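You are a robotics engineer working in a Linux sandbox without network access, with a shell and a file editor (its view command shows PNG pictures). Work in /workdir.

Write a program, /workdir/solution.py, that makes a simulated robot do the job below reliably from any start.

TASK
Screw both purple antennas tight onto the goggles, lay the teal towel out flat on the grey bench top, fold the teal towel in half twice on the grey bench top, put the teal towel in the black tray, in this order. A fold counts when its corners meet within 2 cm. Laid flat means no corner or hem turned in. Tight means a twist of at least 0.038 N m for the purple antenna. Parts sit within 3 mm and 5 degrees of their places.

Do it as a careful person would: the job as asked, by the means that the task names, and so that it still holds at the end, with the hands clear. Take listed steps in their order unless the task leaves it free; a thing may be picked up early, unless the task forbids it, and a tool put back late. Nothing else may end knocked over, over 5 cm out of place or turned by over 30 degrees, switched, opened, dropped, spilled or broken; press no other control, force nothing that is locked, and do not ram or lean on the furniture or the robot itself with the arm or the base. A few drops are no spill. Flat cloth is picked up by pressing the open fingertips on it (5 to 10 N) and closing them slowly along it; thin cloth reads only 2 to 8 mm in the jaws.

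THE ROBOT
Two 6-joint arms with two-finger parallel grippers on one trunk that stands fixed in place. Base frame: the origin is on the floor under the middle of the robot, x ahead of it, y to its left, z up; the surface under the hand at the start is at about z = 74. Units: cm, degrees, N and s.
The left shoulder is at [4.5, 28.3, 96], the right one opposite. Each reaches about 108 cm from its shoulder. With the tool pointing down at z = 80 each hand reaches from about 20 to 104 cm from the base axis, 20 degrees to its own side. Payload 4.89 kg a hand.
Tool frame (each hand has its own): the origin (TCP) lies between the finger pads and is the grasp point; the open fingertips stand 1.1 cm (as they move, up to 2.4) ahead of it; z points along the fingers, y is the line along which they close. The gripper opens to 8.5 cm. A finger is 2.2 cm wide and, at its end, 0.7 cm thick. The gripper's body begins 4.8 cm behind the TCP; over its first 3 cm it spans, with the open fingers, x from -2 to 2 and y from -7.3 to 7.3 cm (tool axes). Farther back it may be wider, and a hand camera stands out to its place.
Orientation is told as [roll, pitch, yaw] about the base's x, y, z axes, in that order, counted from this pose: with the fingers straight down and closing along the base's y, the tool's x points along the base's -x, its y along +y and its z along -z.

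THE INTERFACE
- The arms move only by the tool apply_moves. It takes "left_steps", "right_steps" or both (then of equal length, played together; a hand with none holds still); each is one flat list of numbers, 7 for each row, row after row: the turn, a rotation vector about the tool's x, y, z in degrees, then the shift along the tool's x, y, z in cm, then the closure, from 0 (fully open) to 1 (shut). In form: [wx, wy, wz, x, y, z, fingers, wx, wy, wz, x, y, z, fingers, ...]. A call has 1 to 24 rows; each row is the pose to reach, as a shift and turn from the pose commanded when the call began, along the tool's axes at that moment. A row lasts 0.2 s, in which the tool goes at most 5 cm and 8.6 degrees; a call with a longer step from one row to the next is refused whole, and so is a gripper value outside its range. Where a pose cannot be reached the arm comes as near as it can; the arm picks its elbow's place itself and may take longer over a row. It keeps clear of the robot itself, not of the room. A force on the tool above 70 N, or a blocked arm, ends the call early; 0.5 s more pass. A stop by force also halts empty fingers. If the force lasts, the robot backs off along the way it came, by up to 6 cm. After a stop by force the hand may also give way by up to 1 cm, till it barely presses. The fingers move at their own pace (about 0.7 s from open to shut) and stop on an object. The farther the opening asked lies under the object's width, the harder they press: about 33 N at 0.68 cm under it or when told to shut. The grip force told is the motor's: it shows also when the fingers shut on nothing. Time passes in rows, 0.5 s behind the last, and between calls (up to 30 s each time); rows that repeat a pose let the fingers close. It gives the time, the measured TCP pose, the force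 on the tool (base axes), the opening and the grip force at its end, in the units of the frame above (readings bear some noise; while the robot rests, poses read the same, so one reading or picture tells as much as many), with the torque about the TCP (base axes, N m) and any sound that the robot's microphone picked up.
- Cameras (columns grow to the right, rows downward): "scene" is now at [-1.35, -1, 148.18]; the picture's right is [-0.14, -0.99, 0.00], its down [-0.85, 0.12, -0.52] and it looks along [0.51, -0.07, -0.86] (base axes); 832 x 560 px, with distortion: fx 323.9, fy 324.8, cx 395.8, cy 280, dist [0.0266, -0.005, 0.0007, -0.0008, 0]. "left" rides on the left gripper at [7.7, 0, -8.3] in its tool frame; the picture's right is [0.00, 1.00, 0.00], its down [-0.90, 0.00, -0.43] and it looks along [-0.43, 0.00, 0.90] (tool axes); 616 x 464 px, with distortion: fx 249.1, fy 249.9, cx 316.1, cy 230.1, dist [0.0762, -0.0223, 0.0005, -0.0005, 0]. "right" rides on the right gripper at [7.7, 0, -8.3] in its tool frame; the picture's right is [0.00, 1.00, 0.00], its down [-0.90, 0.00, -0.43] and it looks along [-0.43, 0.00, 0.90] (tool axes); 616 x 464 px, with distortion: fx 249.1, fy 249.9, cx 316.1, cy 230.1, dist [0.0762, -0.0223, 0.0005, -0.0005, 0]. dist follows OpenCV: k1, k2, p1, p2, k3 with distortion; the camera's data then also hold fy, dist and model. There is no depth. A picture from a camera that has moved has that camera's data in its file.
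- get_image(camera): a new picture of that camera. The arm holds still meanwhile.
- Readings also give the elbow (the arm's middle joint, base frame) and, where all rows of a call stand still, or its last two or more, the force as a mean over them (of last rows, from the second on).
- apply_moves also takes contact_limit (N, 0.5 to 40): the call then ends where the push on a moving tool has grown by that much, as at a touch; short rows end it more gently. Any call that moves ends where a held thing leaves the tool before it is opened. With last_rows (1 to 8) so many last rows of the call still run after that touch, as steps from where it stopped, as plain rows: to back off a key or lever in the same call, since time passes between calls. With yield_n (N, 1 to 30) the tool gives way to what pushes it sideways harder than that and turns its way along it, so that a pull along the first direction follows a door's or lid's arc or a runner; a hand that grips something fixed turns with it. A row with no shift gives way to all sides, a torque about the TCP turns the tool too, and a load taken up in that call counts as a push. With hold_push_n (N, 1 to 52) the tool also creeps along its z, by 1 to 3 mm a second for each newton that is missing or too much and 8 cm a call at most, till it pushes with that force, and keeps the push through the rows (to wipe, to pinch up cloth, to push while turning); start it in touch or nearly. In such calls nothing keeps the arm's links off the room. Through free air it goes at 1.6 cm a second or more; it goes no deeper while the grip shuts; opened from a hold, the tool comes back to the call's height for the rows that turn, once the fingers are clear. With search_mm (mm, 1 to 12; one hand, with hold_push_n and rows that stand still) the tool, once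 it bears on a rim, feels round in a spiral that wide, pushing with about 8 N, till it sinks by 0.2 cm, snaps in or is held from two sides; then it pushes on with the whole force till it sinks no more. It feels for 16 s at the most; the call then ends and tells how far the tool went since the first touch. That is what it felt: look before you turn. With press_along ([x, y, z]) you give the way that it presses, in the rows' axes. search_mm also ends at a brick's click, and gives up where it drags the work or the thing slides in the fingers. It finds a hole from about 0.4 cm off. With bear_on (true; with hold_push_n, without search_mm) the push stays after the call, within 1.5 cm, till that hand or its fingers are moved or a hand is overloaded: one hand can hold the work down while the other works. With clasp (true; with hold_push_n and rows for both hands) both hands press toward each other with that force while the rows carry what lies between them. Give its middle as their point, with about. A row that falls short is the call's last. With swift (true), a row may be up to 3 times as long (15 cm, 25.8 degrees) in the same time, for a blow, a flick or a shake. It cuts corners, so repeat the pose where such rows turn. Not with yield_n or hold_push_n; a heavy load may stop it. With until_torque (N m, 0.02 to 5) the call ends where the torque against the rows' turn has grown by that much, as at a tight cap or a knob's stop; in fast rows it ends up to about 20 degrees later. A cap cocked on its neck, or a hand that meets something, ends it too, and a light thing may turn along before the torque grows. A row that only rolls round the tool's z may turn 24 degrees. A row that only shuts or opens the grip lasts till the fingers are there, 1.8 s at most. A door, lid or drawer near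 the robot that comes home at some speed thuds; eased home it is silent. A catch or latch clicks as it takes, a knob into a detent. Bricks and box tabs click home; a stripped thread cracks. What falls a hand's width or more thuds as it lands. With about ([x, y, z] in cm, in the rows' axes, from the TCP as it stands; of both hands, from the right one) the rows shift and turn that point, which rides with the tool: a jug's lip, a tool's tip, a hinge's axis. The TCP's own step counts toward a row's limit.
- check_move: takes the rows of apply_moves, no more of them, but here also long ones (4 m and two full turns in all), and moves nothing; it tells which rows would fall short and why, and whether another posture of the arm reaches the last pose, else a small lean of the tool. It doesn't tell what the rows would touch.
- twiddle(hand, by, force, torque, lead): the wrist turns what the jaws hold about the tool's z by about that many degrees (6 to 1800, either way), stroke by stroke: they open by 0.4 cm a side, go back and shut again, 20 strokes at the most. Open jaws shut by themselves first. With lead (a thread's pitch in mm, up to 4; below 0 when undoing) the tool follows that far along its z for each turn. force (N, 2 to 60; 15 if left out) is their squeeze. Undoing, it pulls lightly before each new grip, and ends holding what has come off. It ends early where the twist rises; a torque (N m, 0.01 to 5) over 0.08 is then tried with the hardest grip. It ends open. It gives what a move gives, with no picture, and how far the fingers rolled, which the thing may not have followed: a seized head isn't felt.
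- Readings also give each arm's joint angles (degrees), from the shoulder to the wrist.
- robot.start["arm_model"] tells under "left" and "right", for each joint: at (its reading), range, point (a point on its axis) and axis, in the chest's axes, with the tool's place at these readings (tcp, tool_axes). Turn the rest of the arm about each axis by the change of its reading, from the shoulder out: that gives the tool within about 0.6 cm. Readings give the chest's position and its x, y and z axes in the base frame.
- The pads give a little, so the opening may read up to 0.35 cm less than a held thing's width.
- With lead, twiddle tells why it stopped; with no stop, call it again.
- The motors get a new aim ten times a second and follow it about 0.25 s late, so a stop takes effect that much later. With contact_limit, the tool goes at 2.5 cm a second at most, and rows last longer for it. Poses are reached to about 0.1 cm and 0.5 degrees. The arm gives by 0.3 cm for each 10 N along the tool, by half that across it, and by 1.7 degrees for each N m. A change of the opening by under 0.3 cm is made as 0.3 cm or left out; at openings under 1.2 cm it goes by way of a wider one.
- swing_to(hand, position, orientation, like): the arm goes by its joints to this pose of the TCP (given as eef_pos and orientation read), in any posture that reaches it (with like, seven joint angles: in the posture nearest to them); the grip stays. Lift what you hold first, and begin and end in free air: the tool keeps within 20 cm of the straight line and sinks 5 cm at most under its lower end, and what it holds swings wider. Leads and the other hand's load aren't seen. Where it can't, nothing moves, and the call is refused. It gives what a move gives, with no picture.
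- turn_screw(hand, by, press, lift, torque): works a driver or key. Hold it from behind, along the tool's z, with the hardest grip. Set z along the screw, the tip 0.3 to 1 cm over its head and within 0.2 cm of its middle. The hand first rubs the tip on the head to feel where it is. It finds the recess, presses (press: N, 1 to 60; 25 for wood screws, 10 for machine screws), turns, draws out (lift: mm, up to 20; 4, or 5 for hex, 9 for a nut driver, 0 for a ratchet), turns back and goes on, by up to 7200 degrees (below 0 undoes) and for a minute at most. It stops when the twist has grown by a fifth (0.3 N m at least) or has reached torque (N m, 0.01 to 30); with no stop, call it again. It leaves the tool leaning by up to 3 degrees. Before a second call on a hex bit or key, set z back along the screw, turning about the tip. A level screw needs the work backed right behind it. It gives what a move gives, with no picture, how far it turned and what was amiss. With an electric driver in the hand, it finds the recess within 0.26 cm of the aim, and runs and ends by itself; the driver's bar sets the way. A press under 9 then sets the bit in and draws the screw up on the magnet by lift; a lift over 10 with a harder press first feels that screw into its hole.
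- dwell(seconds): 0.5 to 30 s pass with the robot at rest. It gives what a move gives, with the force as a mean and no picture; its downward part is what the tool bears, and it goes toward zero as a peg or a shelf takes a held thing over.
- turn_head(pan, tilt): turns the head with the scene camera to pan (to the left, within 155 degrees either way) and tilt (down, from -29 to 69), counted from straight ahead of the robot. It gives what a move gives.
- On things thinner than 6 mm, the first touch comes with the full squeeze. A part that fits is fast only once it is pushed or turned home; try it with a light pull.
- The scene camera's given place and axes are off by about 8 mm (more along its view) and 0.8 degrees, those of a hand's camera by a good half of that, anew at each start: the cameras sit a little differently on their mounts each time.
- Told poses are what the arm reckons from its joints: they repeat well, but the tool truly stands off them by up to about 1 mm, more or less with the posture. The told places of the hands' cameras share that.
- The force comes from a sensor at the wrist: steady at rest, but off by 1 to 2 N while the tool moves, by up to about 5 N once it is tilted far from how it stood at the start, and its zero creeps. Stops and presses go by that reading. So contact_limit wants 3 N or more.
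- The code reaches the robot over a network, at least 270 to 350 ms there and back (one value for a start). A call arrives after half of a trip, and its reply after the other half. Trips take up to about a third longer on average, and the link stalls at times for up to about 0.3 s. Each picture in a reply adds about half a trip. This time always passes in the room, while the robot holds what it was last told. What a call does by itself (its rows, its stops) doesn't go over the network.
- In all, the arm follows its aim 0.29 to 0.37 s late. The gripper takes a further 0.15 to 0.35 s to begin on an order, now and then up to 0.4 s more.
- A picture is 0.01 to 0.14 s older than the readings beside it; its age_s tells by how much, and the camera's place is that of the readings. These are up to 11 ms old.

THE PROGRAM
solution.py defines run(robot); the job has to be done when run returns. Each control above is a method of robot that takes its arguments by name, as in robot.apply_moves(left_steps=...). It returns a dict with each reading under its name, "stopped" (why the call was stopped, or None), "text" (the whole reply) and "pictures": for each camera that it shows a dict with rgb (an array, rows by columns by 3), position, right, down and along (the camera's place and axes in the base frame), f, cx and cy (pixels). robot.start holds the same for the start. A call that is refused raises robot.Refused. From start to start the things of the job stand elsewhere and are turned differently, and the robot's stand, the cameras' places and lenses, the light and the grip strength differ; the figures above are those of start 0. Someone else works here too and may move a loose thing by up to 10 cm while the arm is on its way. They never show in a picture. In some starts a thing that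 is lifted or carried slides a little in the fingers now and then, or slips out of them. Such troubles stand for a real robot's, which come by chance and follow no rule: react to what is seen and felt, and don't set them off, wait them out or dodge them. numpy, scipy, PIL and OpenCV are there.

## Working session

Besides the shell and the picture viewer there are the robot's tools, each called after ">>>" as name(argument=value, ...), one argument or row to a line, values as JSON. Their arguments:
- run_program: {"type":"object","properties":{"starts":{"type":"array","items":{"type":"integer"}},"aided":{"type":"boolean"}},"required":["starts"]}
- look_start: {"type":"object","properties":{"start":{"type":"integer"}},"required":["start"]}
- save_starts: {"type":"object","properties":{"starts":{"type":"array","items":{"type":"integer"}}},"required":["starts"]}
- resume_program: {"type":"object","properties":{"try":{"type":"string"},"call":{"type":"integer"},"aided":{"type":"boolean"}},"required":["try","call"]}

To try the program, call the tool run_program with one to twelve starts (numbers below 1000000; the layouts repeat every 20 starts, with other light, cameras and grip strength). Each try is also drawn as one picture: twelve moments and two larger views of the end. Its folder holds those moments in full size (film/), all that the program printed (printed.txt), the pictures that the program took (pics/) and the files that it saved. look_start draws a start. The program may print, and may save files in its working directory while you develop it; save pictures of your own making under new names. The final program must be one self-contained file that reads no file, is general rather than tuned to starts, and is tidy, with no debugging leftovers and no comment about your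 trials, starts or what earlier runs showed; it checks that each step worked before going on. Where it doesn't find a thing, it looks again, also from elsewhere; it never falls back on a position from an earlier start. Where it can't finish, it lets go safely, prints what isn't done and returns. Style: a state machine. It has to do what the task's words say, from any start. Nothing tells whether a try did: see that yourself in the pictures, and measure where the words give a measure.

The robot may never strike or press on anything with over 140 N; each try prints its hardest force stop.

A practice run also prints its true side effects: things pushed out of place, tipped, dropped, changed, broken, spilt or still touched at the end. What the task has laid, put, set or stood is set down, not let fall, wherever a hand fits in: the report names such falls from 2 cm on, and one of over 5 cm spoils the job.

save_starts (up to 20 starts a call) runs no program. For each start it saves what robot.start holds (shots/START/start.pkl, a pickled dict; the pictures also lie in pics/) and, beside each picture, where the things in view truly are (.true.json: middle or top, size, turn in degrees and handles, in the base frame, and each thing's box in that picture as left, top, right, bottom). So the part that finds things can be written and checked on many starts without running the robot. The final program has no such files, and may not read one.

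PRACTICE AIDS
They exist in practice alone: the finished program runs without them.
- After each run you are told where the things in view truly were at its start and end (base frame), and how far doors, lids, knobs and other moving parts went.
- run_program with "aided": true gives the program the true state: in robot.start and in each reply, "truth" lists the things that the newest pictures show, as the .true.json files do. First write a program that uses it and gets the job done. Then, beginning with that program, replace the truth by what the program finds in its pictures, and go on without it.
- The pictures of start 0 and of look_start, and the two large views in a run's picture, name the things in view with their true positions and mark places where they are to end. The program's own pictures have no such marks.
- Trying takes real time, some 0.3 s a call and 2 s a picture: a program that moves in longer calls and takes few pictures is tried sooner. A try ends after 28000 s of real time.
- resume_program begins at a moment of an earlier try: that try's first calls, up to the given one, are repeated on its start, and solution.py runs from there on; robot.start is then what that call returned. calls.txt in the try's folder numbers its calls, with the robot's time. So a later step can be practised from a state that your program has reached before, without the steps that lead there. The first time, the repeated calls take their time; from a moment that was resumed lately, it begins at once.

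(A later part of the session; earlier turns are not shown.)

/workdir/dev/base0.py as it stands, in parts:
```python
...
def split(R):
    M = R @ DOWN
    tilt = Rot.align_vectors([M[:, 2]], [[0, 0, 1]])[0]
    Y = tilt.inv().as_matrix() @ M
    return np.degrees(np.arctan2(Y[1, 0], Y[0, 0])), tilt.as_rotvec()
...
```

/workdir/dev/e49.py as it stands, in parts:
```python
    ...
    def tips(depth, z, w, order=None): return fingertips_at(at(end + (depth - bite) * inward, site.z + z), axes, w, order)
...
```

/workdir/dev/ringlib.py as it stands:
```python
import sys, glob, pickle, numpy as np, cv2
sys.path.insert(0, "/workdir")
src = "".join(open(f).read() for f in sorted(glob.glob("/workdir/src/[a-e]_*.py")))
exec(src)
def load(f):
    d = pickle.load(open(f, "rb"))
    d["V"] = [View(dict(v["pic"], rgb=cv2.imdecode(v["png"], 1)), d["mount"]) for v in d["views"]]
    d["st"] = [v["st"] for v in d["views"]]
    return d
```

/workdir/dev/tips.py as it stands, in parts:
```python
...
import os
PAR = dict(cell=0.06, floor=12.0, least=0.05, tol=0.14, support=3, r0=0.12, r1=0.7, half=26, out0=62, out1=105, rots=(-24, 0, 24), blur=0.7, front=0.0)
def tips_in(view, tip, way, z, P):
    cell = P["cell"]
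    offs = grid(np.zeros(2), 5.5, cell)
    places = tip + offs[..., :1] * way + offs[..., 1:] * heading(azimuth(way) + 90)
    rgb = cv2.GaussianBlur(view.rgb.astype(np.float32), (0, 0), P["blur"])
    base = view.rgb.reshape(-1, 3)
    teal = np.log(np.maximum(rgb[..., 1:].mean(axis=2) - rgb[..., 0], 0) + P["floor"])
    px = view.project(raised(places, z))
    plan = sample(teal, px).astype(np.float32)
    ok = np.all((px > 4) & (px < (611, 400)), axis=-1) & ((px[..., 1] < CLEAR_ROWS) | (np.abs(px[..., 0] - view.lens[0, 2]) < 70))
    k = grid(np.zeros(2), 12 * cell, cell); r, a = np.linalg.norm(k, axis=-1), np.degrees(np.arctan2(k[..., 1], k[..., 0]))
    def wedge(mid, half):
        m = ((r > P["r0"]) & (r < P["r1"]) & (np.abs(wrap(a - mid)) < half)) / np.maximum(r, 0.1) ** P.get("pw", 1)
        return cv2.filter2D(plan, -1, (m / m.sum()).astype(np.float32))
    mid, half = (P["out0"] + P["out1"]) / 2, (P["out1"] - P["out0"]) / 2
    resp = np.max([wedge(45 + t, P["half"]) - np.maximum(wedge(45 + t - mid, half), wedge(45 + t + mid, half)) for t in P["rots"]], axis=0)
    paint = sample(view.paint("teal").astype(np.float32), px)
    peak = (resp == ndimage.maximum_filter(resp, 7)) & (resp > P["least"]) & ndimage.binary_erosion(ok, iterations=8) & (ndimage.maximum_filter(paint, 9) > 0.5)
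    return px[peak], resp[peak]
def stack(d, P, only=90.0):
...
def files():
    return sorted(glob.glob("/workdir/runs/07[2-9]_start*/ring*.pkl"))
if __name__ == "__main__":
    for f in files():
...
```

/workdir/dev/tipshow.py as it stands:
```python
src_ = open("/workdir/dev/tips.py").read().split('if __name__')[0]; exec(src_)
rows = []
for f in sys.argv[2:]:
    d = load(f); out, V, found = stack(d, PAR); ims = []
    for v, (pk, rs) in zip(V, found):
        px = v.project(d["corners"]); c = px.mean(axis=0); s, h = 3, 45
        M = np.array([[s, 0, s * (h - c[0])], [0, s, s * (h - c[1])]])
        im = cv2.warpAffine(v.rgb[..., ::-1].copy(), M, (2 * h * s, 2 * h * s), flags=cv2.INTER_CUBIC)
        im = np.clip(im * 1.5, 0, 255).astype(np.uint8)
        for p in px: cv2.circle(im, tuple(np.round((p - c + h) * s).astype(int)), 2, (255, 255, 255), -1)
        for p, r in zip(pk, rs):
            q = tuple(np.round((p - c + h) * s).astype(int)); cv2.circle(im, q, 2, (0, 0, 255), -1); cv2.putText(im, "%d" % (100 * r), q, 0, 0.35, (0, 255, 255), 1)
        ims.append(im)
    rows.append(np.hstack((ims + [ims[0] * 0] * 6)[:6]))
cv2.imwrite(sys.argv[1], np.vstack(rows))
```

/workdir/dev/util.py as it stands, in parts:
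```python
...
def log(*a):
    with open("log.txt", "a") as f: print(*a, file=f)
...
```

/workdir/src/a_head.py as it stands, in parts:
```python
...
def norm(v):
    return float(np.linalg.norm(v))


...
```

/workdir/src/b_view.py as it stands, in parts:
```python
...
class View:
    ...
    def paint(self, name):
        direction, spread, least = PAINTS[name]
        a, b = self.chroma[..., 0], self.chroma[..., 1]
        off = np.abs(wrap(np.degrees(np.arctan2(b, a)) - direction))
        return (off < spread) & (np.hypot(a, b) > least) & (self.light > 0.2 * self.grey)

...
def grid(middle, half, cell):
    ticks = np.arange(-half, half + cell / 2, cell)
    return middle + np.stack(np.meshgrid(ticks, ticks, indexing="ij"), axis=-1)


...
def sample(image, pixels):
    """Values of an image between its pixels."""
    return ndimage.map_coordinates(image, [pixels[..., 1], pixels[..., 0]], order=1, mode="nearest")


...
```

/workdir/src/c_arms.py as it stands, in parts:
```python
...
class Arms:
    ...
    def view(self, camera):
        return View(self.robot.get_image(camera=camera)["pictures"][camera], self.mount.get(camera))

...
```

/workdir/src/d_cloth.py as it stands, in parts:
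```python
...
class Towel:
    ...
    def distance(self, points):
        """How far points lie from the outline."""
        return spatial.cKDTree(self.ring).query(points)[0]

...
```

View /workdir/v/t.png

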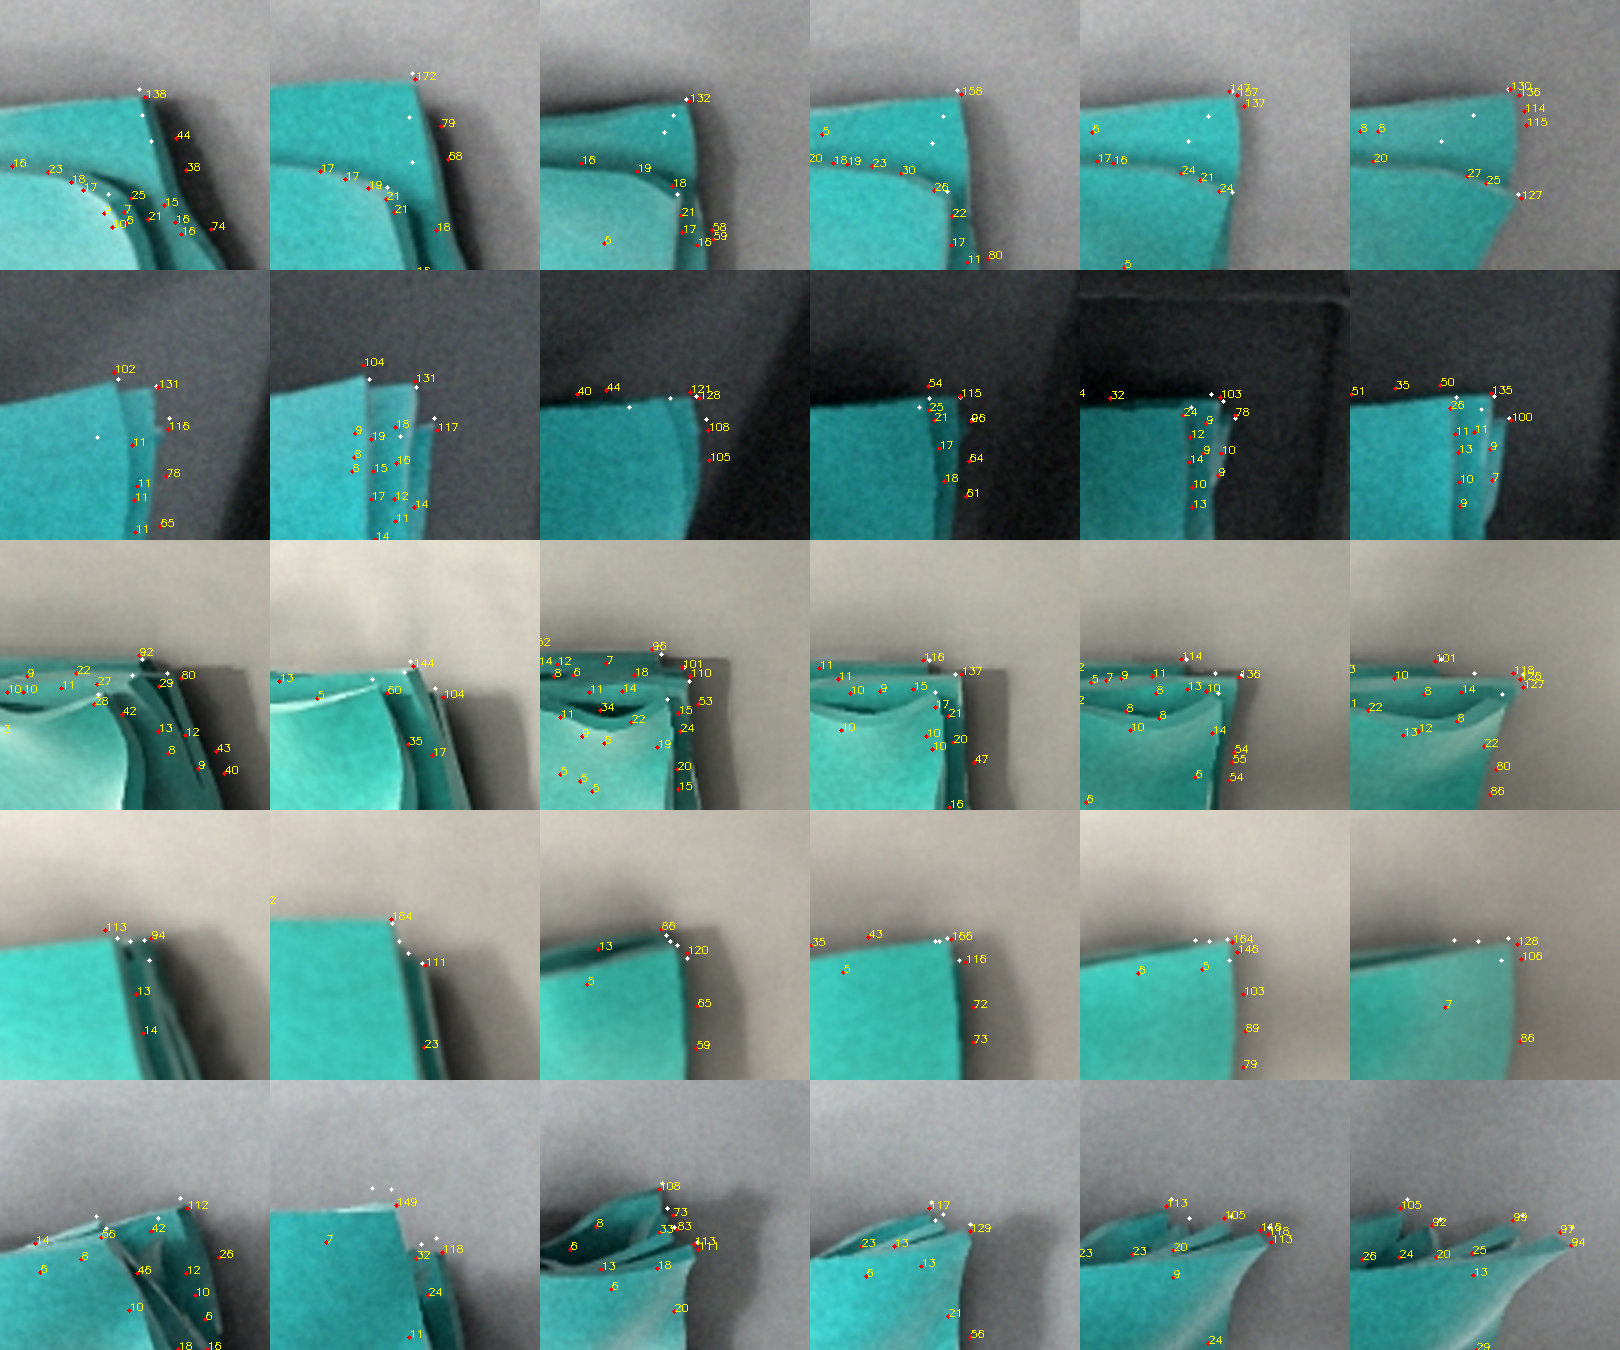

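```bash
cd /workdir; python3 - <<'E'
p='dev/tips.py'; s=open(p).read()
i=s.index("    k = grid(np.zeros(2), 12 * cell"); j=s.index("    paint = sample(")
s=s[:i]+'''    sg = P["sigma"] / cell
    g = lambda order: ndimage.gaussian_filter(plan, sg, order) * sg ** sum(order)
    xx, yy, xy, x, y = g((2, 0)), g((0, 2)), g((1, 1)), g((1, 0)), g((0, 1))
    if P["kind"] == "hess":
        resp = -(xx + yy) / 2 - np.hypot((xx - yy) / 2, xy)
        resp = resp - P["edge"] * np.hypot((xx - yy) / 2, xy)
    else:
        resp = -(xx * y * y - 2 * xy * x * y + yy * x * x) / (x * x + y * y + 1e-9)
        resp = np.cbrt(resp * (x * x + y * y)) if P["kind"] == "affine" else resp
    resp = resp * ((x + y) > P["dirn"] * np.hypot(x, y))
    view.resp = resp
'''+s[j:]
s=s.replace('least=0.05','least=0.006, sat=0.02, sigma=0.24, kind="hess", edge=0.0, dirn=0.7')
s=s.replace('''if __name__ == "__main__":''','''if os.environ.get("P"): PAR.update(eval("dict(%s)" % os.environ["P"]))
if __name__ == "__main__":''')
open(p,'w').write(s)
E
sed -i 's/"%d" % (100 \* r)/"%d" % (1000 * r)/' dev/tipshow.py; python3 dev/tipshow.py v/t.png runs/072_start214/ring1.pkl runs/072_start209/ring3.pkl runs/072_start217/ring1.pkl runs/072_start213/ring1.pkl runs/072_start208/ring2.pkl; python3 dev/tips.py
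```

```text
2_start208/1 bench 7 true 1.5 est 3.3 B0.6(4.9) A0.7(4.5) B3.2(3.8) D2.8(3.7) B1.9(2.9) C0.6(2.9) [20, 23, 22, 21, 13, 10, 21]
2_start208/2 fake0 7 true 1.4 est 2.5 A0.6(4.8) C0.7(4.5) A2.8(4.5) B0.5(4.4) D2.0(3.4) B1.9(3.1) [15, 16, 10, 11, 15, 20, 24]
2_start208/3 tray1 7 true 4.0 est 5.3 A0.5(6.5) D0.7(5.4) A3.2(4.3) B2.8(3.3) B2.3(3.1) C0.6(3.1) [16, 14, 15, 11, 9, 12, 8]
2_start209/1 bench 7 true 1.6 est 3.7 B0.6(5.2) A0.6(3.7) A2.6(2.8) A1.8(2.5) C0.7(2.3) A3.0(2.2) [14, 20, 18, 14, 14, 12, 17]
2_start209/2 fake0 7 true 1.5 est 3.3 B0.5(5.6) A3.2(4.7) A2.4(3.8) C0.5(3.6) A1.8(3.5) A0.6(3.4) [13, 13, 21, 20, 18, 16, 14]
2_start209/3 tray1 7 true 1.6 est 3.7 D0.4(6.0) B0.4(6.0) A0.6(4.1) C2.7(3.9) A2.1(2.9) C2.0(2.7) [25, 19, 15, 18, 15, 12, 14]
2_start210/1 bench 7 true 1.2 est 3.7 B0.6(6.1) A0.9(5.3) C0.4(4.8) A3.2(3.6) A3.0(3.5) A3.1(3.0) [16, 21, 15, 18, 22, 17, 14]
2_start210/2 fake0 7 true 1.5 est 3.1 B0.5(6.1) D1.3(3.4) A2.3(3.3) C1.6(3.2) C4.7(3.1) C3.0(3.1) [17, 19, 17, 19, 15, 18, 8]
2_start210/3 tray1 7 true 1.8 est 2.0 D0.4(5.5) A0.4(4.4) C0.5(3.9) B0.3(3.5) B1.5(3.3) A2.8(2.8) [7, 16, 11, 11, 13, 16, 19]
2_start211/1 bench 7 true 1.8 est 3.5 C0.4(5.0) D0.6(4.3) A2.0(4.1) A0.8(3.9) B0.7(3.7) D2.0(3.3) [17, 19, 16, 18, 8, 12, 14]
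2_start211/2 fake0 7 true 1.1 est 2.2 A1.4(4.7) A0.6(4.1) C0.6(3.9) D1.5(3.7) A2.0(3.1) A1.2(2.8) [11, 16, 19, 17, 17, 16, 19]
2_start211/3 fake1 7 true 1.2 est 1.7 C0.5(4.4) A0.6(4.3) C1.4(3.6) D0.4(3.6) A1.1(3.4) A1.0(3.4) [11, 16, 16, 16, 10, 13, 13]
2_start211/4 tray2 8 true 1.6 est 2.9 B0.4(6.2) D0.5(6.1) D1.4(4.2) C1.6(4.1) A0.5(4.1) C2.6(4.0) [21, 16, 11, 11, 7, 11, 16, 7]
2_start212/1 bench 7 true 0.6 est 2.4 A0.6(5.1) B0.6(5.0) C0.4(4.2) A2.4(3.4) A1.7(3.3) A2.3(3.2) [16, 18, 15, 21, 11, 13, 15]
2_start212/2 fake0 7 true 1.1 est 3.9 C0.7(5.9) A0.6(5.6) A3.9(3.5) A2.4(3.4) A3.1(3.4) D0.6(3.3) [13, 19, 16, 18, 14, 11, 17]
2_start212/3 tray1 5 true 1.0 est 2.3 C0.5(4.3) A0.6(3.9) D0.4(2.9) D1.6(2.3) A1.5(2.2) B3.7(2.2) [10, 18, 15, 11, 24]
2_start213/1 bench 7 true 2.1 est 2.4 C0.3(5.1) B0.5(4.9) A0.8(4.5) A0.8(4.3) A2.4(3.1) D3.0(3.0) [22, 16, 19, 16, 12, 9, 15]
2_start213/2 fake0 7 true 1.7 est 1.9 D0.4(5.6) C0.5(5.0) B0.6(4.5) A0.6(4.4) A2.9(3.8) A3.1(3.2) [17, 15, 14, 13, 15, 17, 26]
2_start213/3 tray1 7 true 2.3 est 4.3 D0.4(6.7) C0.5(6.5) B0.4(6.4) A2.8(4.0) A0.6(3.9) C1.4(3.5) [19, 14, 12, 15, 11, 12, 19]
2_start214/1 bench 7 true 2.4 est 3.0 B0.5(5.8) A1.6(4.3) D1.4(4.1) A2.3(3.4) A1.2(3.4) A1.1(3.3) [14, 22, 18, 17, 12, 10, 19]
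2_start214/2 fake0 7 true 1.5 est 3.7 B0.6(6.2) A0.8(4.4) A3.7(3.7) A2.5(3.3) A1.9(3.1) A0.5(2.8) [14, 18, 14, 13, 18, 14, 15]
2_start214/3 tray1 8 true 1.3 est 2.7 B0.5(6.8) C0.3(4.4) A2.0(3.8) A2.6(3.8) D1.4(3.6) D2.0(3.5) [23, 16, 15, 12, 17, 14, 15, 9]
2_start215/1 bench 7 true 1.1 est 2.4 A0.5(4.4) C0.6(3.9) B1.2(3.1) B2.2(2.8) B0.4(2.8) C1.9(2.3) [17, 20, 10, 13, 11, 7, 13]
2_start215/2 fake0 7 true 0.8 est 4.7 A0.5(6.2) B3.0(2.8) A2.7(2.7) B0.4(2.5) B1.3(2.4) C0.5(2.3) [16, 20, 17, 19, 14, 10, 14]
2_start215/3 tray1 5 true 1.4 est 2.9 D0.5(4.3) A0.6(3.4) A3.6(3.1) A3.0(3.1) D3.1(2.7) D4.0(2.2) [13, 10, 12, 14, 18]
2_start217/1 bench 7 true 1.0 est 2.9 C0.5(4.6) A1.8(4.0) A2.8(4.0) A2.1(3.7) B0.6(3.7) D0.5(2.6) [16, 18, 20, 17, 14, 11, 15]
2_start217/2 fake0 7 true 1.0 est 2.8 C0.4(5.3) A3.1(4.8) B2.1(4.3) B2.9(4.3) D0.5(4.1) C2.2(3.5) [12, 19, 12, 16, 8, 12, 17]
2_start217/3 tray1 6 true 1.3 est 3.9 D0.3(4.6) A0.2(4.1) C3.3(3.1) B0.4(2.9) A2.8(2.8) A2.9(2.6) [10, 10, 15, 16, 16, 13]
2_start218/1 bench 7 true 2.1 est 2.5 D0.4(5.3) B0.4(4.8) A0.6(4.6) C1.2(3.4) A1.2(2.5) A2.0(2.5) [9, 18, 11, 12, 14, 11, 14]
2_start218/2 tray0 7 true 2.3 est 4.0 D0.4(5.6) B0.5(4.8) A1.7(3.3) A3.1(3.0) A0.4(2.9) C3.3(2.8) [15, 19, 11, 10, 16, 17, 15]
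2_start219/1 bench 7 true 0.8 est 2.1 A0.6(4.7) C0.6(3.9) B1.7(2.6) C2.2(2.5) B2.6(2.4) A3.6(2.3) [19, 18, 13, 16, 12, 7, 10]
2_start219/2 tray0 7 true 1.2 est 1.4 A0.5(4.7) C0.5(4.4) D0.6(4.1) B1.9(3.2) A3.0(2.7) A3.1(2.4) [12, 19, 10, 11, 11, 14, 18]
```

View /workdir/v/t.png

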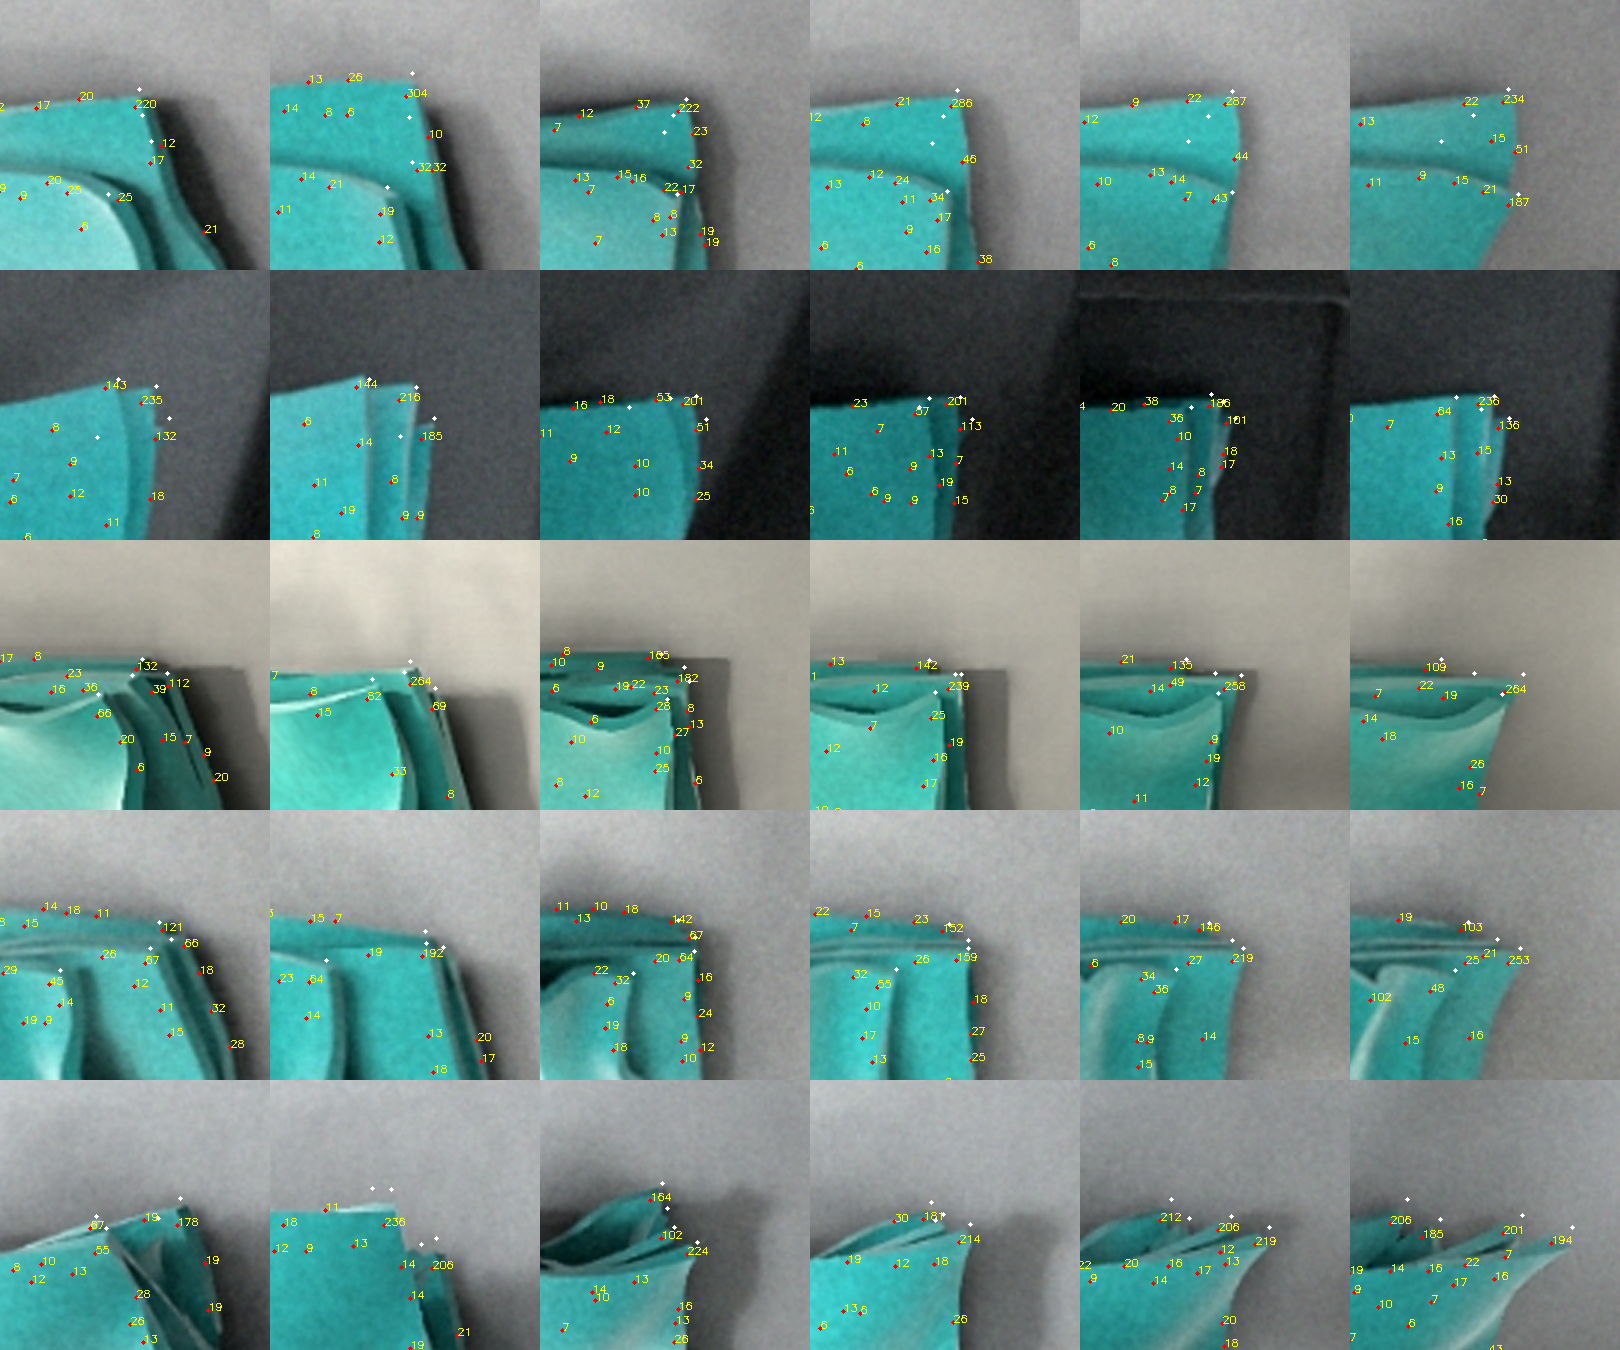

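```bash
cd /workdir; cat > dev/tipfit.py <<'E'
exec(open("/workdir/dev/tips.py").read().split('if __name__')[0])
data = []
for f in files():
    d = load(f); keep = [k for k, st in enumerate(d["st"]) if st[2] == 90.0]
    d["V"], d["st"] = [d["V"][k] for k in keep], [d["st"][k] for k in keep]; d["views"] = None
    for v in d["V"]:
        m = v.paint("teal"); v.paint = lambda name, m=m: m; v.chroma = None
    d["true"] = spatial.distance.pdist(d["corners"][:, :2]).max(); data.append(d)
true = np.array([d["true"] for d in data])
def ev(P):
    outs = [stack(d, P)[0] for d in data]; best = None
    for th in (1.2, 1.5, 1.8, 2.1, 2.4, 2.7):
        est = []
        for out in outs:
            sel = np.array([p for p, sc in out[:4] if sc > th])
            est.append(spatial.distance.pdist(sel[:, :2]).max() if len(sel) > 1 else 0)
        est = np.array(est); err = np.abs(np.clip(est, 1.3, 2.8) - np.clip(true, 1.3, 2.8)).mean()
        if best is None or err < best[0]: best = (err, th, est)
    return best
P = dict(PAR); cur = ev(P); print(cur[:2])
opts = dict(least=(0.015, 0.02, 0.03), sat=(0.04, 0.06, 0.09), edge=(0, 0.1, 0.2), sigma=(0.18, 0.24, 0.3), floor=(6, 12, 25, 50), dirn=(0.3, 0.7, 1.0), tol=(0.1, 0.14, 0.2), rm=(0.2, 0.3, 0.45))
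for k, vals in opts.items():
    for val in vals:
        if P.get(k) == val: continue
        r = ev(dict(P, **{k: val})); print(k, val, "%.3f" % r[0], r[1], flush=True)
        if r[0] < cur[0]: cur, P = r, dict(P, **{k: val})
print(P); o = np.argsort(true); print(true[o].round(1)); print(cur[2][o].round(1))
E
time P="least=0.02,sat=0.06,edge=0.1,rm=0.3" python3 dev/tipfit.py
```

```text
(np.float64(0.16463241174892806), 2.7)
least 0.015 0.165 2.7
least 0.02 0.165 2.7
least 0.03 0.123 2.7
sat 0.04 0.132 2.7
sat 0.09 0.171 2.4
edge 0 0.166 2.4
edge 0.2 0.129 2.7
sigma 0.18 0.176 2.7
sigma 0.3 0.167 2.1
floor 6 0.160 2.7
floor 25 0.155 2.7
floor 50 0.178 2.7
dirn 0.3 0.144 2.7
dirn 1.0 0.168 2.1
tol 0.1 0.138 2.7
tol 0.2 0.150 2.7
rm 0.2 0.123 2.7
rm 0.3 0.123 2.7
rm 0.45 0.123 2.7
{'cell': 0.06, 'floor': 12.0, 'least': 0.03, 'sat': 0.06, 'sigma': 0.24, 'kind': 'hess', 'edge': 0.1, 'dirn': 0.7, 'tol': 0.14, 'support': 3, 'r0': 0.12, 'r1': 0.7, 'half': 26, 'out0': 62, 'out1': 105, 'rots': (-24, 0, 24), 'blur': 0.7, 'front': 0.0, 'rm': 0.45}
[0.6 0.8 0.8 1.  1.  1.  1.1 1.1 1.1 1.2 1.2 1.2 1.3 1.3 1.4 1.4 1.5 1.5
 1.5 1.5 1.6 1.6 1.6 1.7 1.8 1.8 2.1 2.1 2.3 2.3 2.4 4. ]
[0.6 0.2 0.  0.5 0.8 1.1 0.3 1.1 0.7 1.1 1.1 1.2 1.1 1.1 0.6 1.5 0.6 1.2
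 1.6 0.  1.  1.7 1.4 1.9 2.  2.1 2.4 2.3 2.3 2.1 0.  3.9]
real	1m17.559s
user	1m17.073s
sys	0m0.664s
```

```bash
cd /workdir; python3 - <<'E'
import glob,re,numpy as np
for f in sorted(glob.glob('runs/072_start*/log.txt')+glob.glob('runs/068_start*/log.txt')):
    L=open(f).read().split('\n')
    for i,l in enumerate(L):
        if l.startswith('FOLD1'):
            c=np.array([[float(x) for x in m.split()] for m in re.findall(r'[LR][nf]\(([^)]*)\)',l)])
            seen=next((x for x in L[i:] if x.startswith('SEEN')),'')
            f2=next((x for x in L[i+1:] if x.startswith(('FOLD2','FOLD1'))),'')
            print(f[5:17],'L',(c[0]-c[1])[:2].round(1),'R',(c[2]-c[3])[:2].round(1),'%.1f %.1f'%(np.linalg.norm((c[0]-c[1])[:2]),np.linalg.norm((c[2]-c[3])[:2])),seen[5:62],'|',f2[:82] if f2.startswith('FOLD2') else '')
E
```

```text
068_start100 L [ 0.1 -0.2] R [-1.3  1.8] 0.2 2.2 1 [43.5 15.3 43.8 15. ] stray 0.9 cut [1.  0.5 1.  0.1] c | FOLD2 C(-0.0 -0.6 0.3) D(-0.1 -0.7 0.9) B(-1.8 -1.7 0.7) A(-2.3 0.2 2.6) max 2.4 (
068_start101 L [0.2 0.4] R [-0.3  1.5] 0.4 1.5 1 [44.2 15.2 44.  14.9] stray 0.6 cut [0.7 0.3 0.2 0. ] c | FOLD2 C(-0.4 -0.6 0.3) D(0.1 -0.2 0.8) B(0.8 -0.5 1.8) A(-0.4 0.0 2.8) max 1.3 (0.
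068_start102 L [0.1 0.3] R [0.  1.2] 0.3 1.2 1 [15.3 44.3 14.7 44. ] stray 0.6 cut [0.5 0.2 0.2 0.4] c | FOLD2 C(-0.3 -0.4 0.3) D(0.1 -0.1 1.1) B(0.5 -0.2 1.7) A(-0.3 -0.1 2.3) max 0.9 (0
068_start103 L [0.2 0.3] R [-0.2  1.2] 0.4 1.2 1 [44.  15.3 44.3 15. ] stray 0.6 cut [0.5 0.4 0.3 0.1] c | FOLD2 C(-0.2 -0.5 0.3) D(0.0 -0.2 0.8) B(0.3 -0.5 1.9) A(-1.3 -0.3 2.6) max 1.6 (0
068_start104 L [ 0.3 -0.4] R [-1.3  1.6] 0.5 2.1 1 [43.2 15.3 43.8 15.1] stray 0.8 cut [0.8 0.3 1.  0.1] c | FOLD2 C(-0.1 -0.7 0.3) D(-0.4 -1.1 0.8) B(-1.1 -2.1 1.1) A(-1.8 0.9 2.4) max 3.1 (
068_start104 L [0.3 0.3] R [-0.3  1.5] 0.4 1.5 1 [43.9 15.4 44.1 15. ] stray 0.6 cut [0.6 0.4 0.4 0.3] c | FOLD2 C(-0.1 -0.6 0.3) D(0.0 -0.2 0.8) B(0.4 -0.5 1.4) A(-1.3 -0.5 2.5) max 1.7 (0
068_start105 L [0.2 0.3] R [-0.4  1.4] 0.4 1.5 1 [44.1 15.2 44.1 14.8] stray 0.6 cut [0.7 0.3 0.3 0.3] c | FOLD2 C(-0.2 -0.5 0.3) D(0.1 -0.3 0.8) B(-0.4 -0.6 1.2) A(-2.1 -0.2 2.2) max 2.1 (
068_start106 L [0.2 0.5] R [-0.4  1.5] 0.5 1.6 1 [44.  15.2 44.3 15. ] stray 0.7 cut [1.  0.5 0.2 0.4] c | FOLD2 C(-0.2 -0.3 0.3) D(0.3 -0.0 0.7) B(0.7 -0.0 1.1) A(-1.3 0.2 2.2) max 2.0 (0.
068_start107 L [-1.3  0.7] R [-0.8  2.8] 1.5 2.9 1 [15.  44.3 14.2 43.4] stray 1.6 cut [0.7 0.4 0.6 0.6] c | 
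068_start107 L [0.6 0.5] R [-0.4  1.5] 0.8 1.6 1 [44.3 15.2 44.1 14.8] stray 0.6 cut [1.  0.4 0.4 0.1] c | FOLD2 C(-0.5 -0.8 0.3) D(-0.2 -0.4 0.6) B(0.2 -0.8 1.1) A(-1.2 0.4 2.7) max 1.8 (0
068_start108 L [0.1 0.2] R [-0.3  1.2] 0.2 1.2 1 [15.1 44.2 14.7 44. ] stray 0.5 cut [0.6 0.1 0.4 0.3] c | FOLD2 C(-0.0 -0.2 0.5) D(-0.4 -0.4 1.0) B(2.8 0.3 0.3) A(-1.3 0.1 2.3) max 4.1 (0.
068_start108 L [0.7 0.5] R [0.1 1.3] 0.9 1.3 1 [44.2 15.2 44.  14.9] stray 0.5 cut [0.8 0.2 0.4 0.4] c | FOLD2 C(-0.2 -0.5 0.3) D(0.3 0.2 0.6) B(0.5 -0.2 2.0) A(-0.2 -0.1 2.4) max 0.8 (0.
068_start109 L [0.2 0.2] R [-0.2  1.5] 0.3 1.5 1 [15.1 44.2 14.8 44. ] stray 0.6 cut [0.5 0.1 0.4 0.5] c | FOLD2 C(-0.3 -0.6 0.4) D(-0.0 -0.3 1.5) B(0.2 -0.4 2.1) A(-1.0 0.3 2.6) max 1.3 (0
068_start110 L [0.4 0.1] R [-0.3  1.3] 0.4 1.3 1 [15.3 44.3 15.  43.7] stray 0.5 cut [0.6 0.3 0.5 0.6] c | FOLD2 C(0.0 -0.4 0.3) D(0.1 -0.0 1.5) B(0.2 -0.2 2.1) A(-1.0 0.5 2.5) max 1.4 (0.2
068_start111 L [-0.2 -0.8] R [-0.4  1.2] 0.8 1.3 1 [43.2 14.9 44.5 14.7] stray 1.0 cut [0.5 0.1 1.2 0.5] c | FOLD2 C(-0.3 -0.6 0.3) D(-0.4 -0.6 0.9) B(-0.1 -1.1 1.3) A(-2.3 -0.3 3.3) max 2.3 
072_start208 L [0.8 0.4] R [-0.6  2.2] 0.9 2.3 1 [44.3 15.4 44.4 15.6] stray 0.7 cut [1.2 0.7 0.6 0.5] c | FOLD2 C(-0.3 -0.8 0.3) D(0.1 0.1 1.1) B(-0.6 -1.2 1.7) A(-0.3 -0.7 2.2) max 1.5 (0
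072_start209 L [0.3 0.6] R [-0.2  1.7] 0.7 1.7 1 [15.1 44.3 14.8 44.4] stray 0.5 cut [0.7 0.  0.5 0.9] c | FOLD2 C(-0.4 -0.4 0.3) D(0.2 -0.2 1.0) B(0.2 -0.7 1.5) A(-1.2 -0.9 2.1) max 1.6 (0
072_start210 L [0.3 0.6] R [0.1 1.4] 0.7 1.4 1 [15.3 44.3 14.8 44.7] stray 0.8 cut [0.8 0.1 0.3 1. ] c | FOLD2 C(-0.6 -0.5 0.3) D(-0.1 -0.3 0.9) B(0.6 -0.4 1.3) A(-0.2 0.1 2.1) max 1.2 (0
072_start211 L [ 1.  -0.1] R [-0.2  1.1] 1.0 1.1 1 [42.9 15.1 44.6 15.7] stray 0.6 cut [0.5 0.2 0.6 0.8] c | FOLD2 C(0.2 -0.1 0.7) D(-0.0 0.9 1.0) B(-0.4 -0.2 1.2) A(-1.7 0.1 2.2) max 1.8 (0.
072_start212 L [0.4 0.5] R [-0.3  1.7] 0.6 1.7 1 [44.5 15.4 44.  14.9] stray 0.7 cut [1.  0.8 0.2 0. ] c | FOLD2 C(-0.3 -0.6 0.3) D(0.2 -0.3 0.7) B(0.3 -0.8 1.4) A(0.1 -0.4 2.0) max 0.6 (0.
072_start213 L [0.2 0.6] R [0.1 1.5] 0.6 1.5 1 [44.6 15.3 44.1 14.7] stray 0.6 cut [0.9 0.6 0.2 0.1] c | FOLD2 C(-0.6 -0.6 0.3) D(-0.0 -0.3 0.8) B(-0.0 -0.4 1.6) A(-2.1 0.1 2.2) max 2.1 (
072_start214 L [-1.2  0.2] R [-1.9  2.5] 1.2 3.1 1 [43.6 14.9 44.1 14.6] stray 0.9 cut [0.1 0.8 0.8 0. ] c | FOLD2 C(-0.2 0.5 0.3) D(0.1 -0.6 0.7) B(0.4 -1.6 1.0) A(0.4 0.8 2.9) max 2.4 (0.27
072_start215 L [0.5 0.4] R [0.5 1.7] 0.6 1.8 1 [15.8 44.3 15.1 44.4] stray 0.8 cut [0.7 0.5 0.4 1.2] c | FOLD2 C(-0.1 -0.6 0.6) D(0.3 -0.0 0.9) B(0.5 -0.0 1.5) A(-0.0 -1.0 1.7) max 1.1 (0
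072_start217 L [0.3 0.9] R [-0.2  1.8] 0.9 1.8 1 [44.9 15.2 44.3 14.5] stray 0.6 cut [0.8 0.7 0.1 0.3] c | FOLD2 C(-0.8 -0.5 0.3) D(-0.0 -0.2 0.6) B(0.2 -0.7 1.9) A(-0.5 -0.3 2.3) max 1.0 (
072_start218 L [1.  0.8] R [-0.3  0.9] 1.3 0.9 1 [43.7 15.2 44.6 14.4] stray 1.1 cut [1.2 0.  1.4 0.5] c | FOLD2 C(-0.7 -0.9 0.3) D(0.0 -1.8 0.5) B(0.9 -0.8 1.6) A(-0.4 0.3 2.6) max 2.1 (0.
072_start219 L [0.5 0.1] R [0.4 1.7] 0.5 1.7 1 [15.6 44.4 15.2 44.3] stray 0.6 cut [0.6 0.5 0.5 1. ] c | FOLD2 C(-0.2 -0.8 0.4) D(-0.1 -0.3 1.0) B(0.1 -0.5 1.6) A(-0.4 -1.0 1.8) max 0.8 (
```

```bash
cd /workdir; grep -l "70 N\|above 70\|force on the tool" runs/07*_start*/log.txt runs/068*/log.txt | head -30 >/dev/null; grep -h "^STOP" runs/06[89]_start*/log.txt runs/07*_start*/log.txt | cut -c1-110 | sed 's/row [0-9]*/row N/; s/ t: .*//' | sort | uniq -c | sort -rn | head; grep -B7 -A3 -E "^STOP.*(exceed|over|above|limit)" runs/072_start215/log.txt | cut -c1-420
```

```text
     72 STOP stopped in row N (right hand): the force on the tool changed by as much as was asked; the commanded pose 
     24 STOP stopped in row N (right hand): the force on the tool changed by as much as was asked; the commanded pose
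     22 STOP the arm fell short
     22 STOP stopped in row N (right hand): the torque grew by the amount asked; the commanded pose is now the measur
     12 STOP stopped in row N (left hand): the held thing left the tool; the commanded pose is now the measured one 
      7 STOP stopped in row N (right hand): the torque grew by the amount asked; the commanded pose is now the measure
      7 STOP stopped in row N (left hand): the force on the tool passed its limit at 70 N (the readings are from afte
      6 STOP stopped in row N (right hand): the held thing left the tool; the commanded pose is now the measured one 
      3 STOP stopped in row N (left hand): the force on the tool passed its limit at 70 N (the readings are from after
      1 STOP stopped in row N (right hand): the force on the tool passed its limit at 70 N (the readings are from afte
TAUT 48.5 -> 50.7 [ 0.2 -0.1  0.7] [0.27, 0.27]
STATE inspect t 76
LOOK [45.9 29. ] ([[59.8, 18.9, 74.3], [34.5, 3.0, 74.3], [54.3, 38.4, 74.3], [36.0, 54.6, 75.0]], 0.6, 76.5)
SEEN 0 [27.1  7.9 39.9 54.2] stray 5.6 cut [0.5 1.6 0.3 2.1] creased 10.9 area 764 [1.0, 0.12]
STATE spread t 80
  press ['0.00 2.2', '0.00 1.7']
  press ['-0.22 6.7', '-0.24 9.2']
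STOP stopped in row 9 (left hand): the force on the tool passed its limit at 70 N (the readings are from after the stop); the commanded pose is n t: 96.5 | left_eef_pos: [35.9, 54.28, 76.43] | left_orientation: [0.1, 0.1, 89.8] | left_ft_force: [0.3, 1.0, 1.1] | left_torque: [-0.1, -0.01, 0.01] | left_gripper_width: 0.43 | left_grasp_force: 1.4 | left_joint angles: [-46.8, 9.8, 0.0, 152.0, 161.7, 90.0, 42.9] | left_e
PQ right 0 1 ang 100 w 0.49 along -0.1 lat -0.0 z -2.2 t 100.0
PQ left 0 1 ang 79 w 0.24 along 0.2 lat 0.0 z -2.0 t 100.0
TAUT 42.1 -> 43.0 [-0.3  0.4  0.4  1. ] [0.24, 0.49]
```

```bash
cd /workdir; for f in $(grep -l "passed its limit" runs/06[89]_start*/log.txt runs/07*_start*/log.txt); do echo "== $f"; grep -B2 -A2 "passed its limit" $f | sed -E 's/: the force on the tool passed.* t: /: t /; s/left_(torque|joint angles|elbow|ft_force): \[[^]]*\] \| //g; s/right_(torque|joint angles|elbow|ft_force): \[[^]]*\] \| //g' | cut -c1-330; done
```

```text
== runs/068_start104/log.txt
PQ left 0 1 ang 87 w 0.41 along -0.3 lat 0.0 z -1.6 t 822.2
TAIL [42.6  6.8] 93 71 len 53.2 ([[56.8, 24.7, 74.3], [42.4, 6.7, 74.3], [63.8, 39.4, 74.3], [65.7, 54.8, 76.6]], 0.59, 77.8)
STOP stopped in row 4 (right hand): t 847.0 | left_eef_pos: [65.68, 54.78, 78.28] | left_orientation: [0.1, 0.2, 67.9] | left_mean force: [-0.43, -0.36, -1.07] | left_gripper_width: 0.17 | left_grasp_force: 37.8 | right_eef_pos: [42.82, 7.63, 76.02] | right_orientation: [-0.1, 0.5, 71.0] | right_mean force: [-2.82, -2.57, 10.41]
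SETBACK the fingers met something on their way down t 847.0 [65.68, 54.78, 78.28] [0.1, 0.2, 67.9] F [-0.1, -0.1, -0.9] w 0.17 gf 37.8 stopped in row 4 (right hand): the force on the tool passed its limit at 70 N (the readings are from after the stop); the commanded pose is now the me t 847.0 [42.82, 7.63, 76.02] [-0.1, 0.5, 71.
STATE recover t 847
STATE inspect t 860
== runs/068_start109/log.txt
  press ['-0.02 2.8', '-0.02 1.5']
  press ['-0.21 5.2', '-0.27 9.1']
STOP stopped in row 10 (left hand): t 504.5 | left_eef_pos: [34.23, 56.35, 76.39] | left_orientation: [0.0, 0.0, 113.9] | left_gripper_width: 0.25 | left_grasp_force: 24.3 | right_eef_pos: [58.39, 22.26, 76.42] | right_orientation: [0.1, 0.0, 168.3] | right_gripper_width: 0.59 | right_grasp_force: 3.7 | left joints allow a turn 
PQ right 0 1 ang 97 w 0.56 along -0.3 lat 0.0 z -2.1 t 508.1
PQ left 0 1 ang 41 w 0.25 along 0.1 lat -0.1 z -0.1 t 508.1
== runs/069_start0/log.txt
  press ['0.00 1.7', '0.00 3.6']
  press ['-0.24 8.6', '-0.14 5.3']
STOP stopped in row 10 (left hand): t 178.9 | left_eef_pos: [37.91, 50.21, 76.39] | left_orientation: [-0.3, 0.0, -45.1] | left_gripper_width: 0.36 | left_grasp_force: 3.8 | right_eef_pos: [38.5, 7.95, 76.44] | right_orientation: [0.0, 0.0, 47.1] | right_gripper_width: 0.43 | right_grasp_force: 5.8 | left joints allow a turn abo
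PQ left 0 1 ang 90 w 0.36 along -0.2 lat -0.0 z -2.2 t 182.1
PQ right 0 1 ang 90 w 0.43 along -0.4 lat -0.0 z -1.5 t 182.1
== runs/069_start6/log.txt
  press ['0.00 0.7']
  press ['-0.19 5.5']
STOP stopped in row 14 (left hand): t 90.8 | left_eef_pos: [28.43, 26.75, 76.72] | left_orientation: [0.1, 15.1, 23.4] | left_gripper_width: 0.45 | left_grasp_force: 3.2 | right_eef_pos: [45.05, -32.26, 103.98] | right_orientation: [0.0, 0.2, 0.1] | right_gripper_width: 8.49 | right_grasp_force: 0.1 | left joints allow a turn ab
PQ left 0 2 ang 97 w 0.45 along -0.9 lat 0.0 z -2.4 t 94.1
TAIL [47.4 14.7] 98 83 len 51.1 ([[50.4, 34.3, 74.3], [47.3, 14.5, 74.3], [53.5, 47.7, 74.3], [64.3, 62.9, 75.9]], 0.6, 77.8)
== runs/070_start10/log.txt
  press ['0.00 2.4', '0.00 2.5']
  press ['-0.20 6.7', '-0.20 6.8']
STOP stopped in row 6 (left hand): t 105.0 | left_eef_pos: [36.53, 51.16, 76.4] | left_orientation: [0.1, 0.0, 103.5] | left_gripper_width: 2.21 | left_grasp_force: 0.7 | right_eef_pos: [58.65, 15.78, 76.43] | right_orientation: [0.0, 0.1, 169.2] | right_gripper_width: 2.24 | right_grasp_force: 0.0 | left joints allow a turn abo
PQ right 0 1 ang 97 w 0.47 along -0.1 lat -0.0 z -2.2 t 109.3
PQ left 0 1 ang 44 w 0.21 along -0.0 lat -0.0 z 0.2 t 109.3
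== runs/070_start11/log.txt
  press ['0.00 1.4', '0.00 3.6']
  press ['-0.25 6.4', '-0.14 6.6']
STOP stopped in row 11 (left hand): t 94.1 | left_eef_pos: [37.24, 42.33, 76.48] | left_orientation: [0.3, 0.0, 112.1] | left_gripper_width: 0.2 | left_grasp_force: 35.7 | right_eef_pos: [59.88, 7.57, 76.39] | right_orientation: [0.0, -0.1, 168.4] | right_gripper_width: 0.23 | right_grasp_force: 36.4 | left joints allow a turn a
PQ right 0 1 ang 97 w 0.23 along -0.3 lat 0.1 z -1.1 t 97.9
PQ left 0 1 ang 35 w 0.20 along 0.1 lat 0.0 z 0.3 t 97.9
== runs/070_start8/log.txt
  press ['0.00 5.1', '0.00 3.4']
  press ['-0.07 5.6', '-0.16 9.2']
STOP stopped in row 10 (left hand): t 107.0 | left_eef_pos: [35.42, 55.13, 76.4] | left_orientation: [0.2, 0.1, 111.6] | left_gripper_width: 0.25 | left_grasp_force: 24.8 | right_eef_pos: [59.12, 19.82, 76.45] | right_orientation: [0.0, 0.0, 166.5] | right_gripper_width: 0.53 | right_grasp_force: 4.0 | left joints allow a turn a
PQ right 0 1 ang 99 w 0.53 along -0.2 lat 0.0 z -2.1 t 110.4
PQ left 0 1 ang 59 w 0.25 along -0.3 lat -0.1 z -1.0 t 110.4
== runs/071_start13/log.txt
  press ['0.00 2.3', '0.00 0.4']
  press ['-0.21 5.8', '-0.31 8.2']
STOP stopped in row 8 (left hand): t 101.2 | left_eef_pos: [36.3, 49.47, 76.42] | left_orientation: [0.1, 0.0, 105.5] | left_gripper_width: 1.4 | left_grasp_force: 0.1 | right_eef_pos: [59.02, 14.78, 76.46] | right_orientation: [0.0, 0.1, 166.8] | right_gripper_width: 1.2 | right_grasp_force: 0.9 | left joints allow a turn about
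PQ right 0 1 ang 99 w 0.41 along -0.3 lat 0.0 z -2.1 t 105.5
PQ left 0 1 ang 45 w 0.24 along -0.1 lat 0.0 z 0.0 t 105.5
== runs/071_start3/log.txt
  press ['0.00 2.1', '0.00 3.3']
  press ['-0.22 6.4', '-0.16 9.5']
STOP stopped in row 10 (left hand): t 134.8 | left_eef_pos: [38.86, 44.34, 76.41] | left_orientation: [-0.1, 0.0, 94.0] | left_gripper_width: 0.12 | left_grasp_force: 42.8 | right_eef_pos: [60.39, 8.8, 76.39] | right_orientation: [0.1, -0.1, 167.5] | right_gripper_width: 0.48 | right_grasp_force: 6.1 | left joints allow a turn a
PQ right 0 1 ang 101 w 0.48 along -0.3 lat 0.0 z -2.0 t 138.2
PQ left 0 1 ang 59 w 0.12 along 0.0 lat 0.0 z -0.2 t 138.2
== runs/071_start6/log.txt
  press ['0.00 6.1', '0.00 2.2']
  press ['-0.02 6.4', '-0.22 9.0']
STOP stopped in row 10 (left hand): t 153.9 | left_eef_pos: [36.56, 52.92, 76.48] | left_orientation: [0.4, 0.1, 121.2] | left_gripper_width: 0.27 | left_grasp_force: 22.7 | right_eef_pos: [58.62, 19.39, 76.64] | right_orientation: [0.3, -0.2, 170.7] | right_gripper_width: 0.6 | right_grasp_force: 3.7 | left joints allow a turn 
PQ right 0 1 ang 99 w 0.57 along -1.6 lat -0.0 z -2.3 t 158.2
PQ left 0 1 ang 63 w 0.27 along -0.3 lat -0.0 z -0.5 t 158.2
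== runs/072_start215/log.txt
  press ['0.00 2.2', '0.00 1.7']
  press ['-0.22 6.7', '-0.24 9.2']
STOP stopped in row 9 (left hand): t 96.5 | left_eef_pos: [35.9, 54.28, 76.43] | left_orientation: [0.1, 0.1, 89.8] | left_gripper_width: 0.43 | left_grasp_force: 1.4 | right_eef_pos: [58.93, 18.89, 76.41] | right_orientation: [0.1, 0.0, 166.0] | right_gripper_width: 0.49 | right_grasp_force: 4.1 | left joints allow a turn about
PQ right 0 1 ang 100 w 0.49 along -0.1 lat -0.0 z -2.2 t 100.0
PQ left 0 1 ang 79 w 0.24 along 0.2 lat 0.0 z -2.0 t 100.0
```

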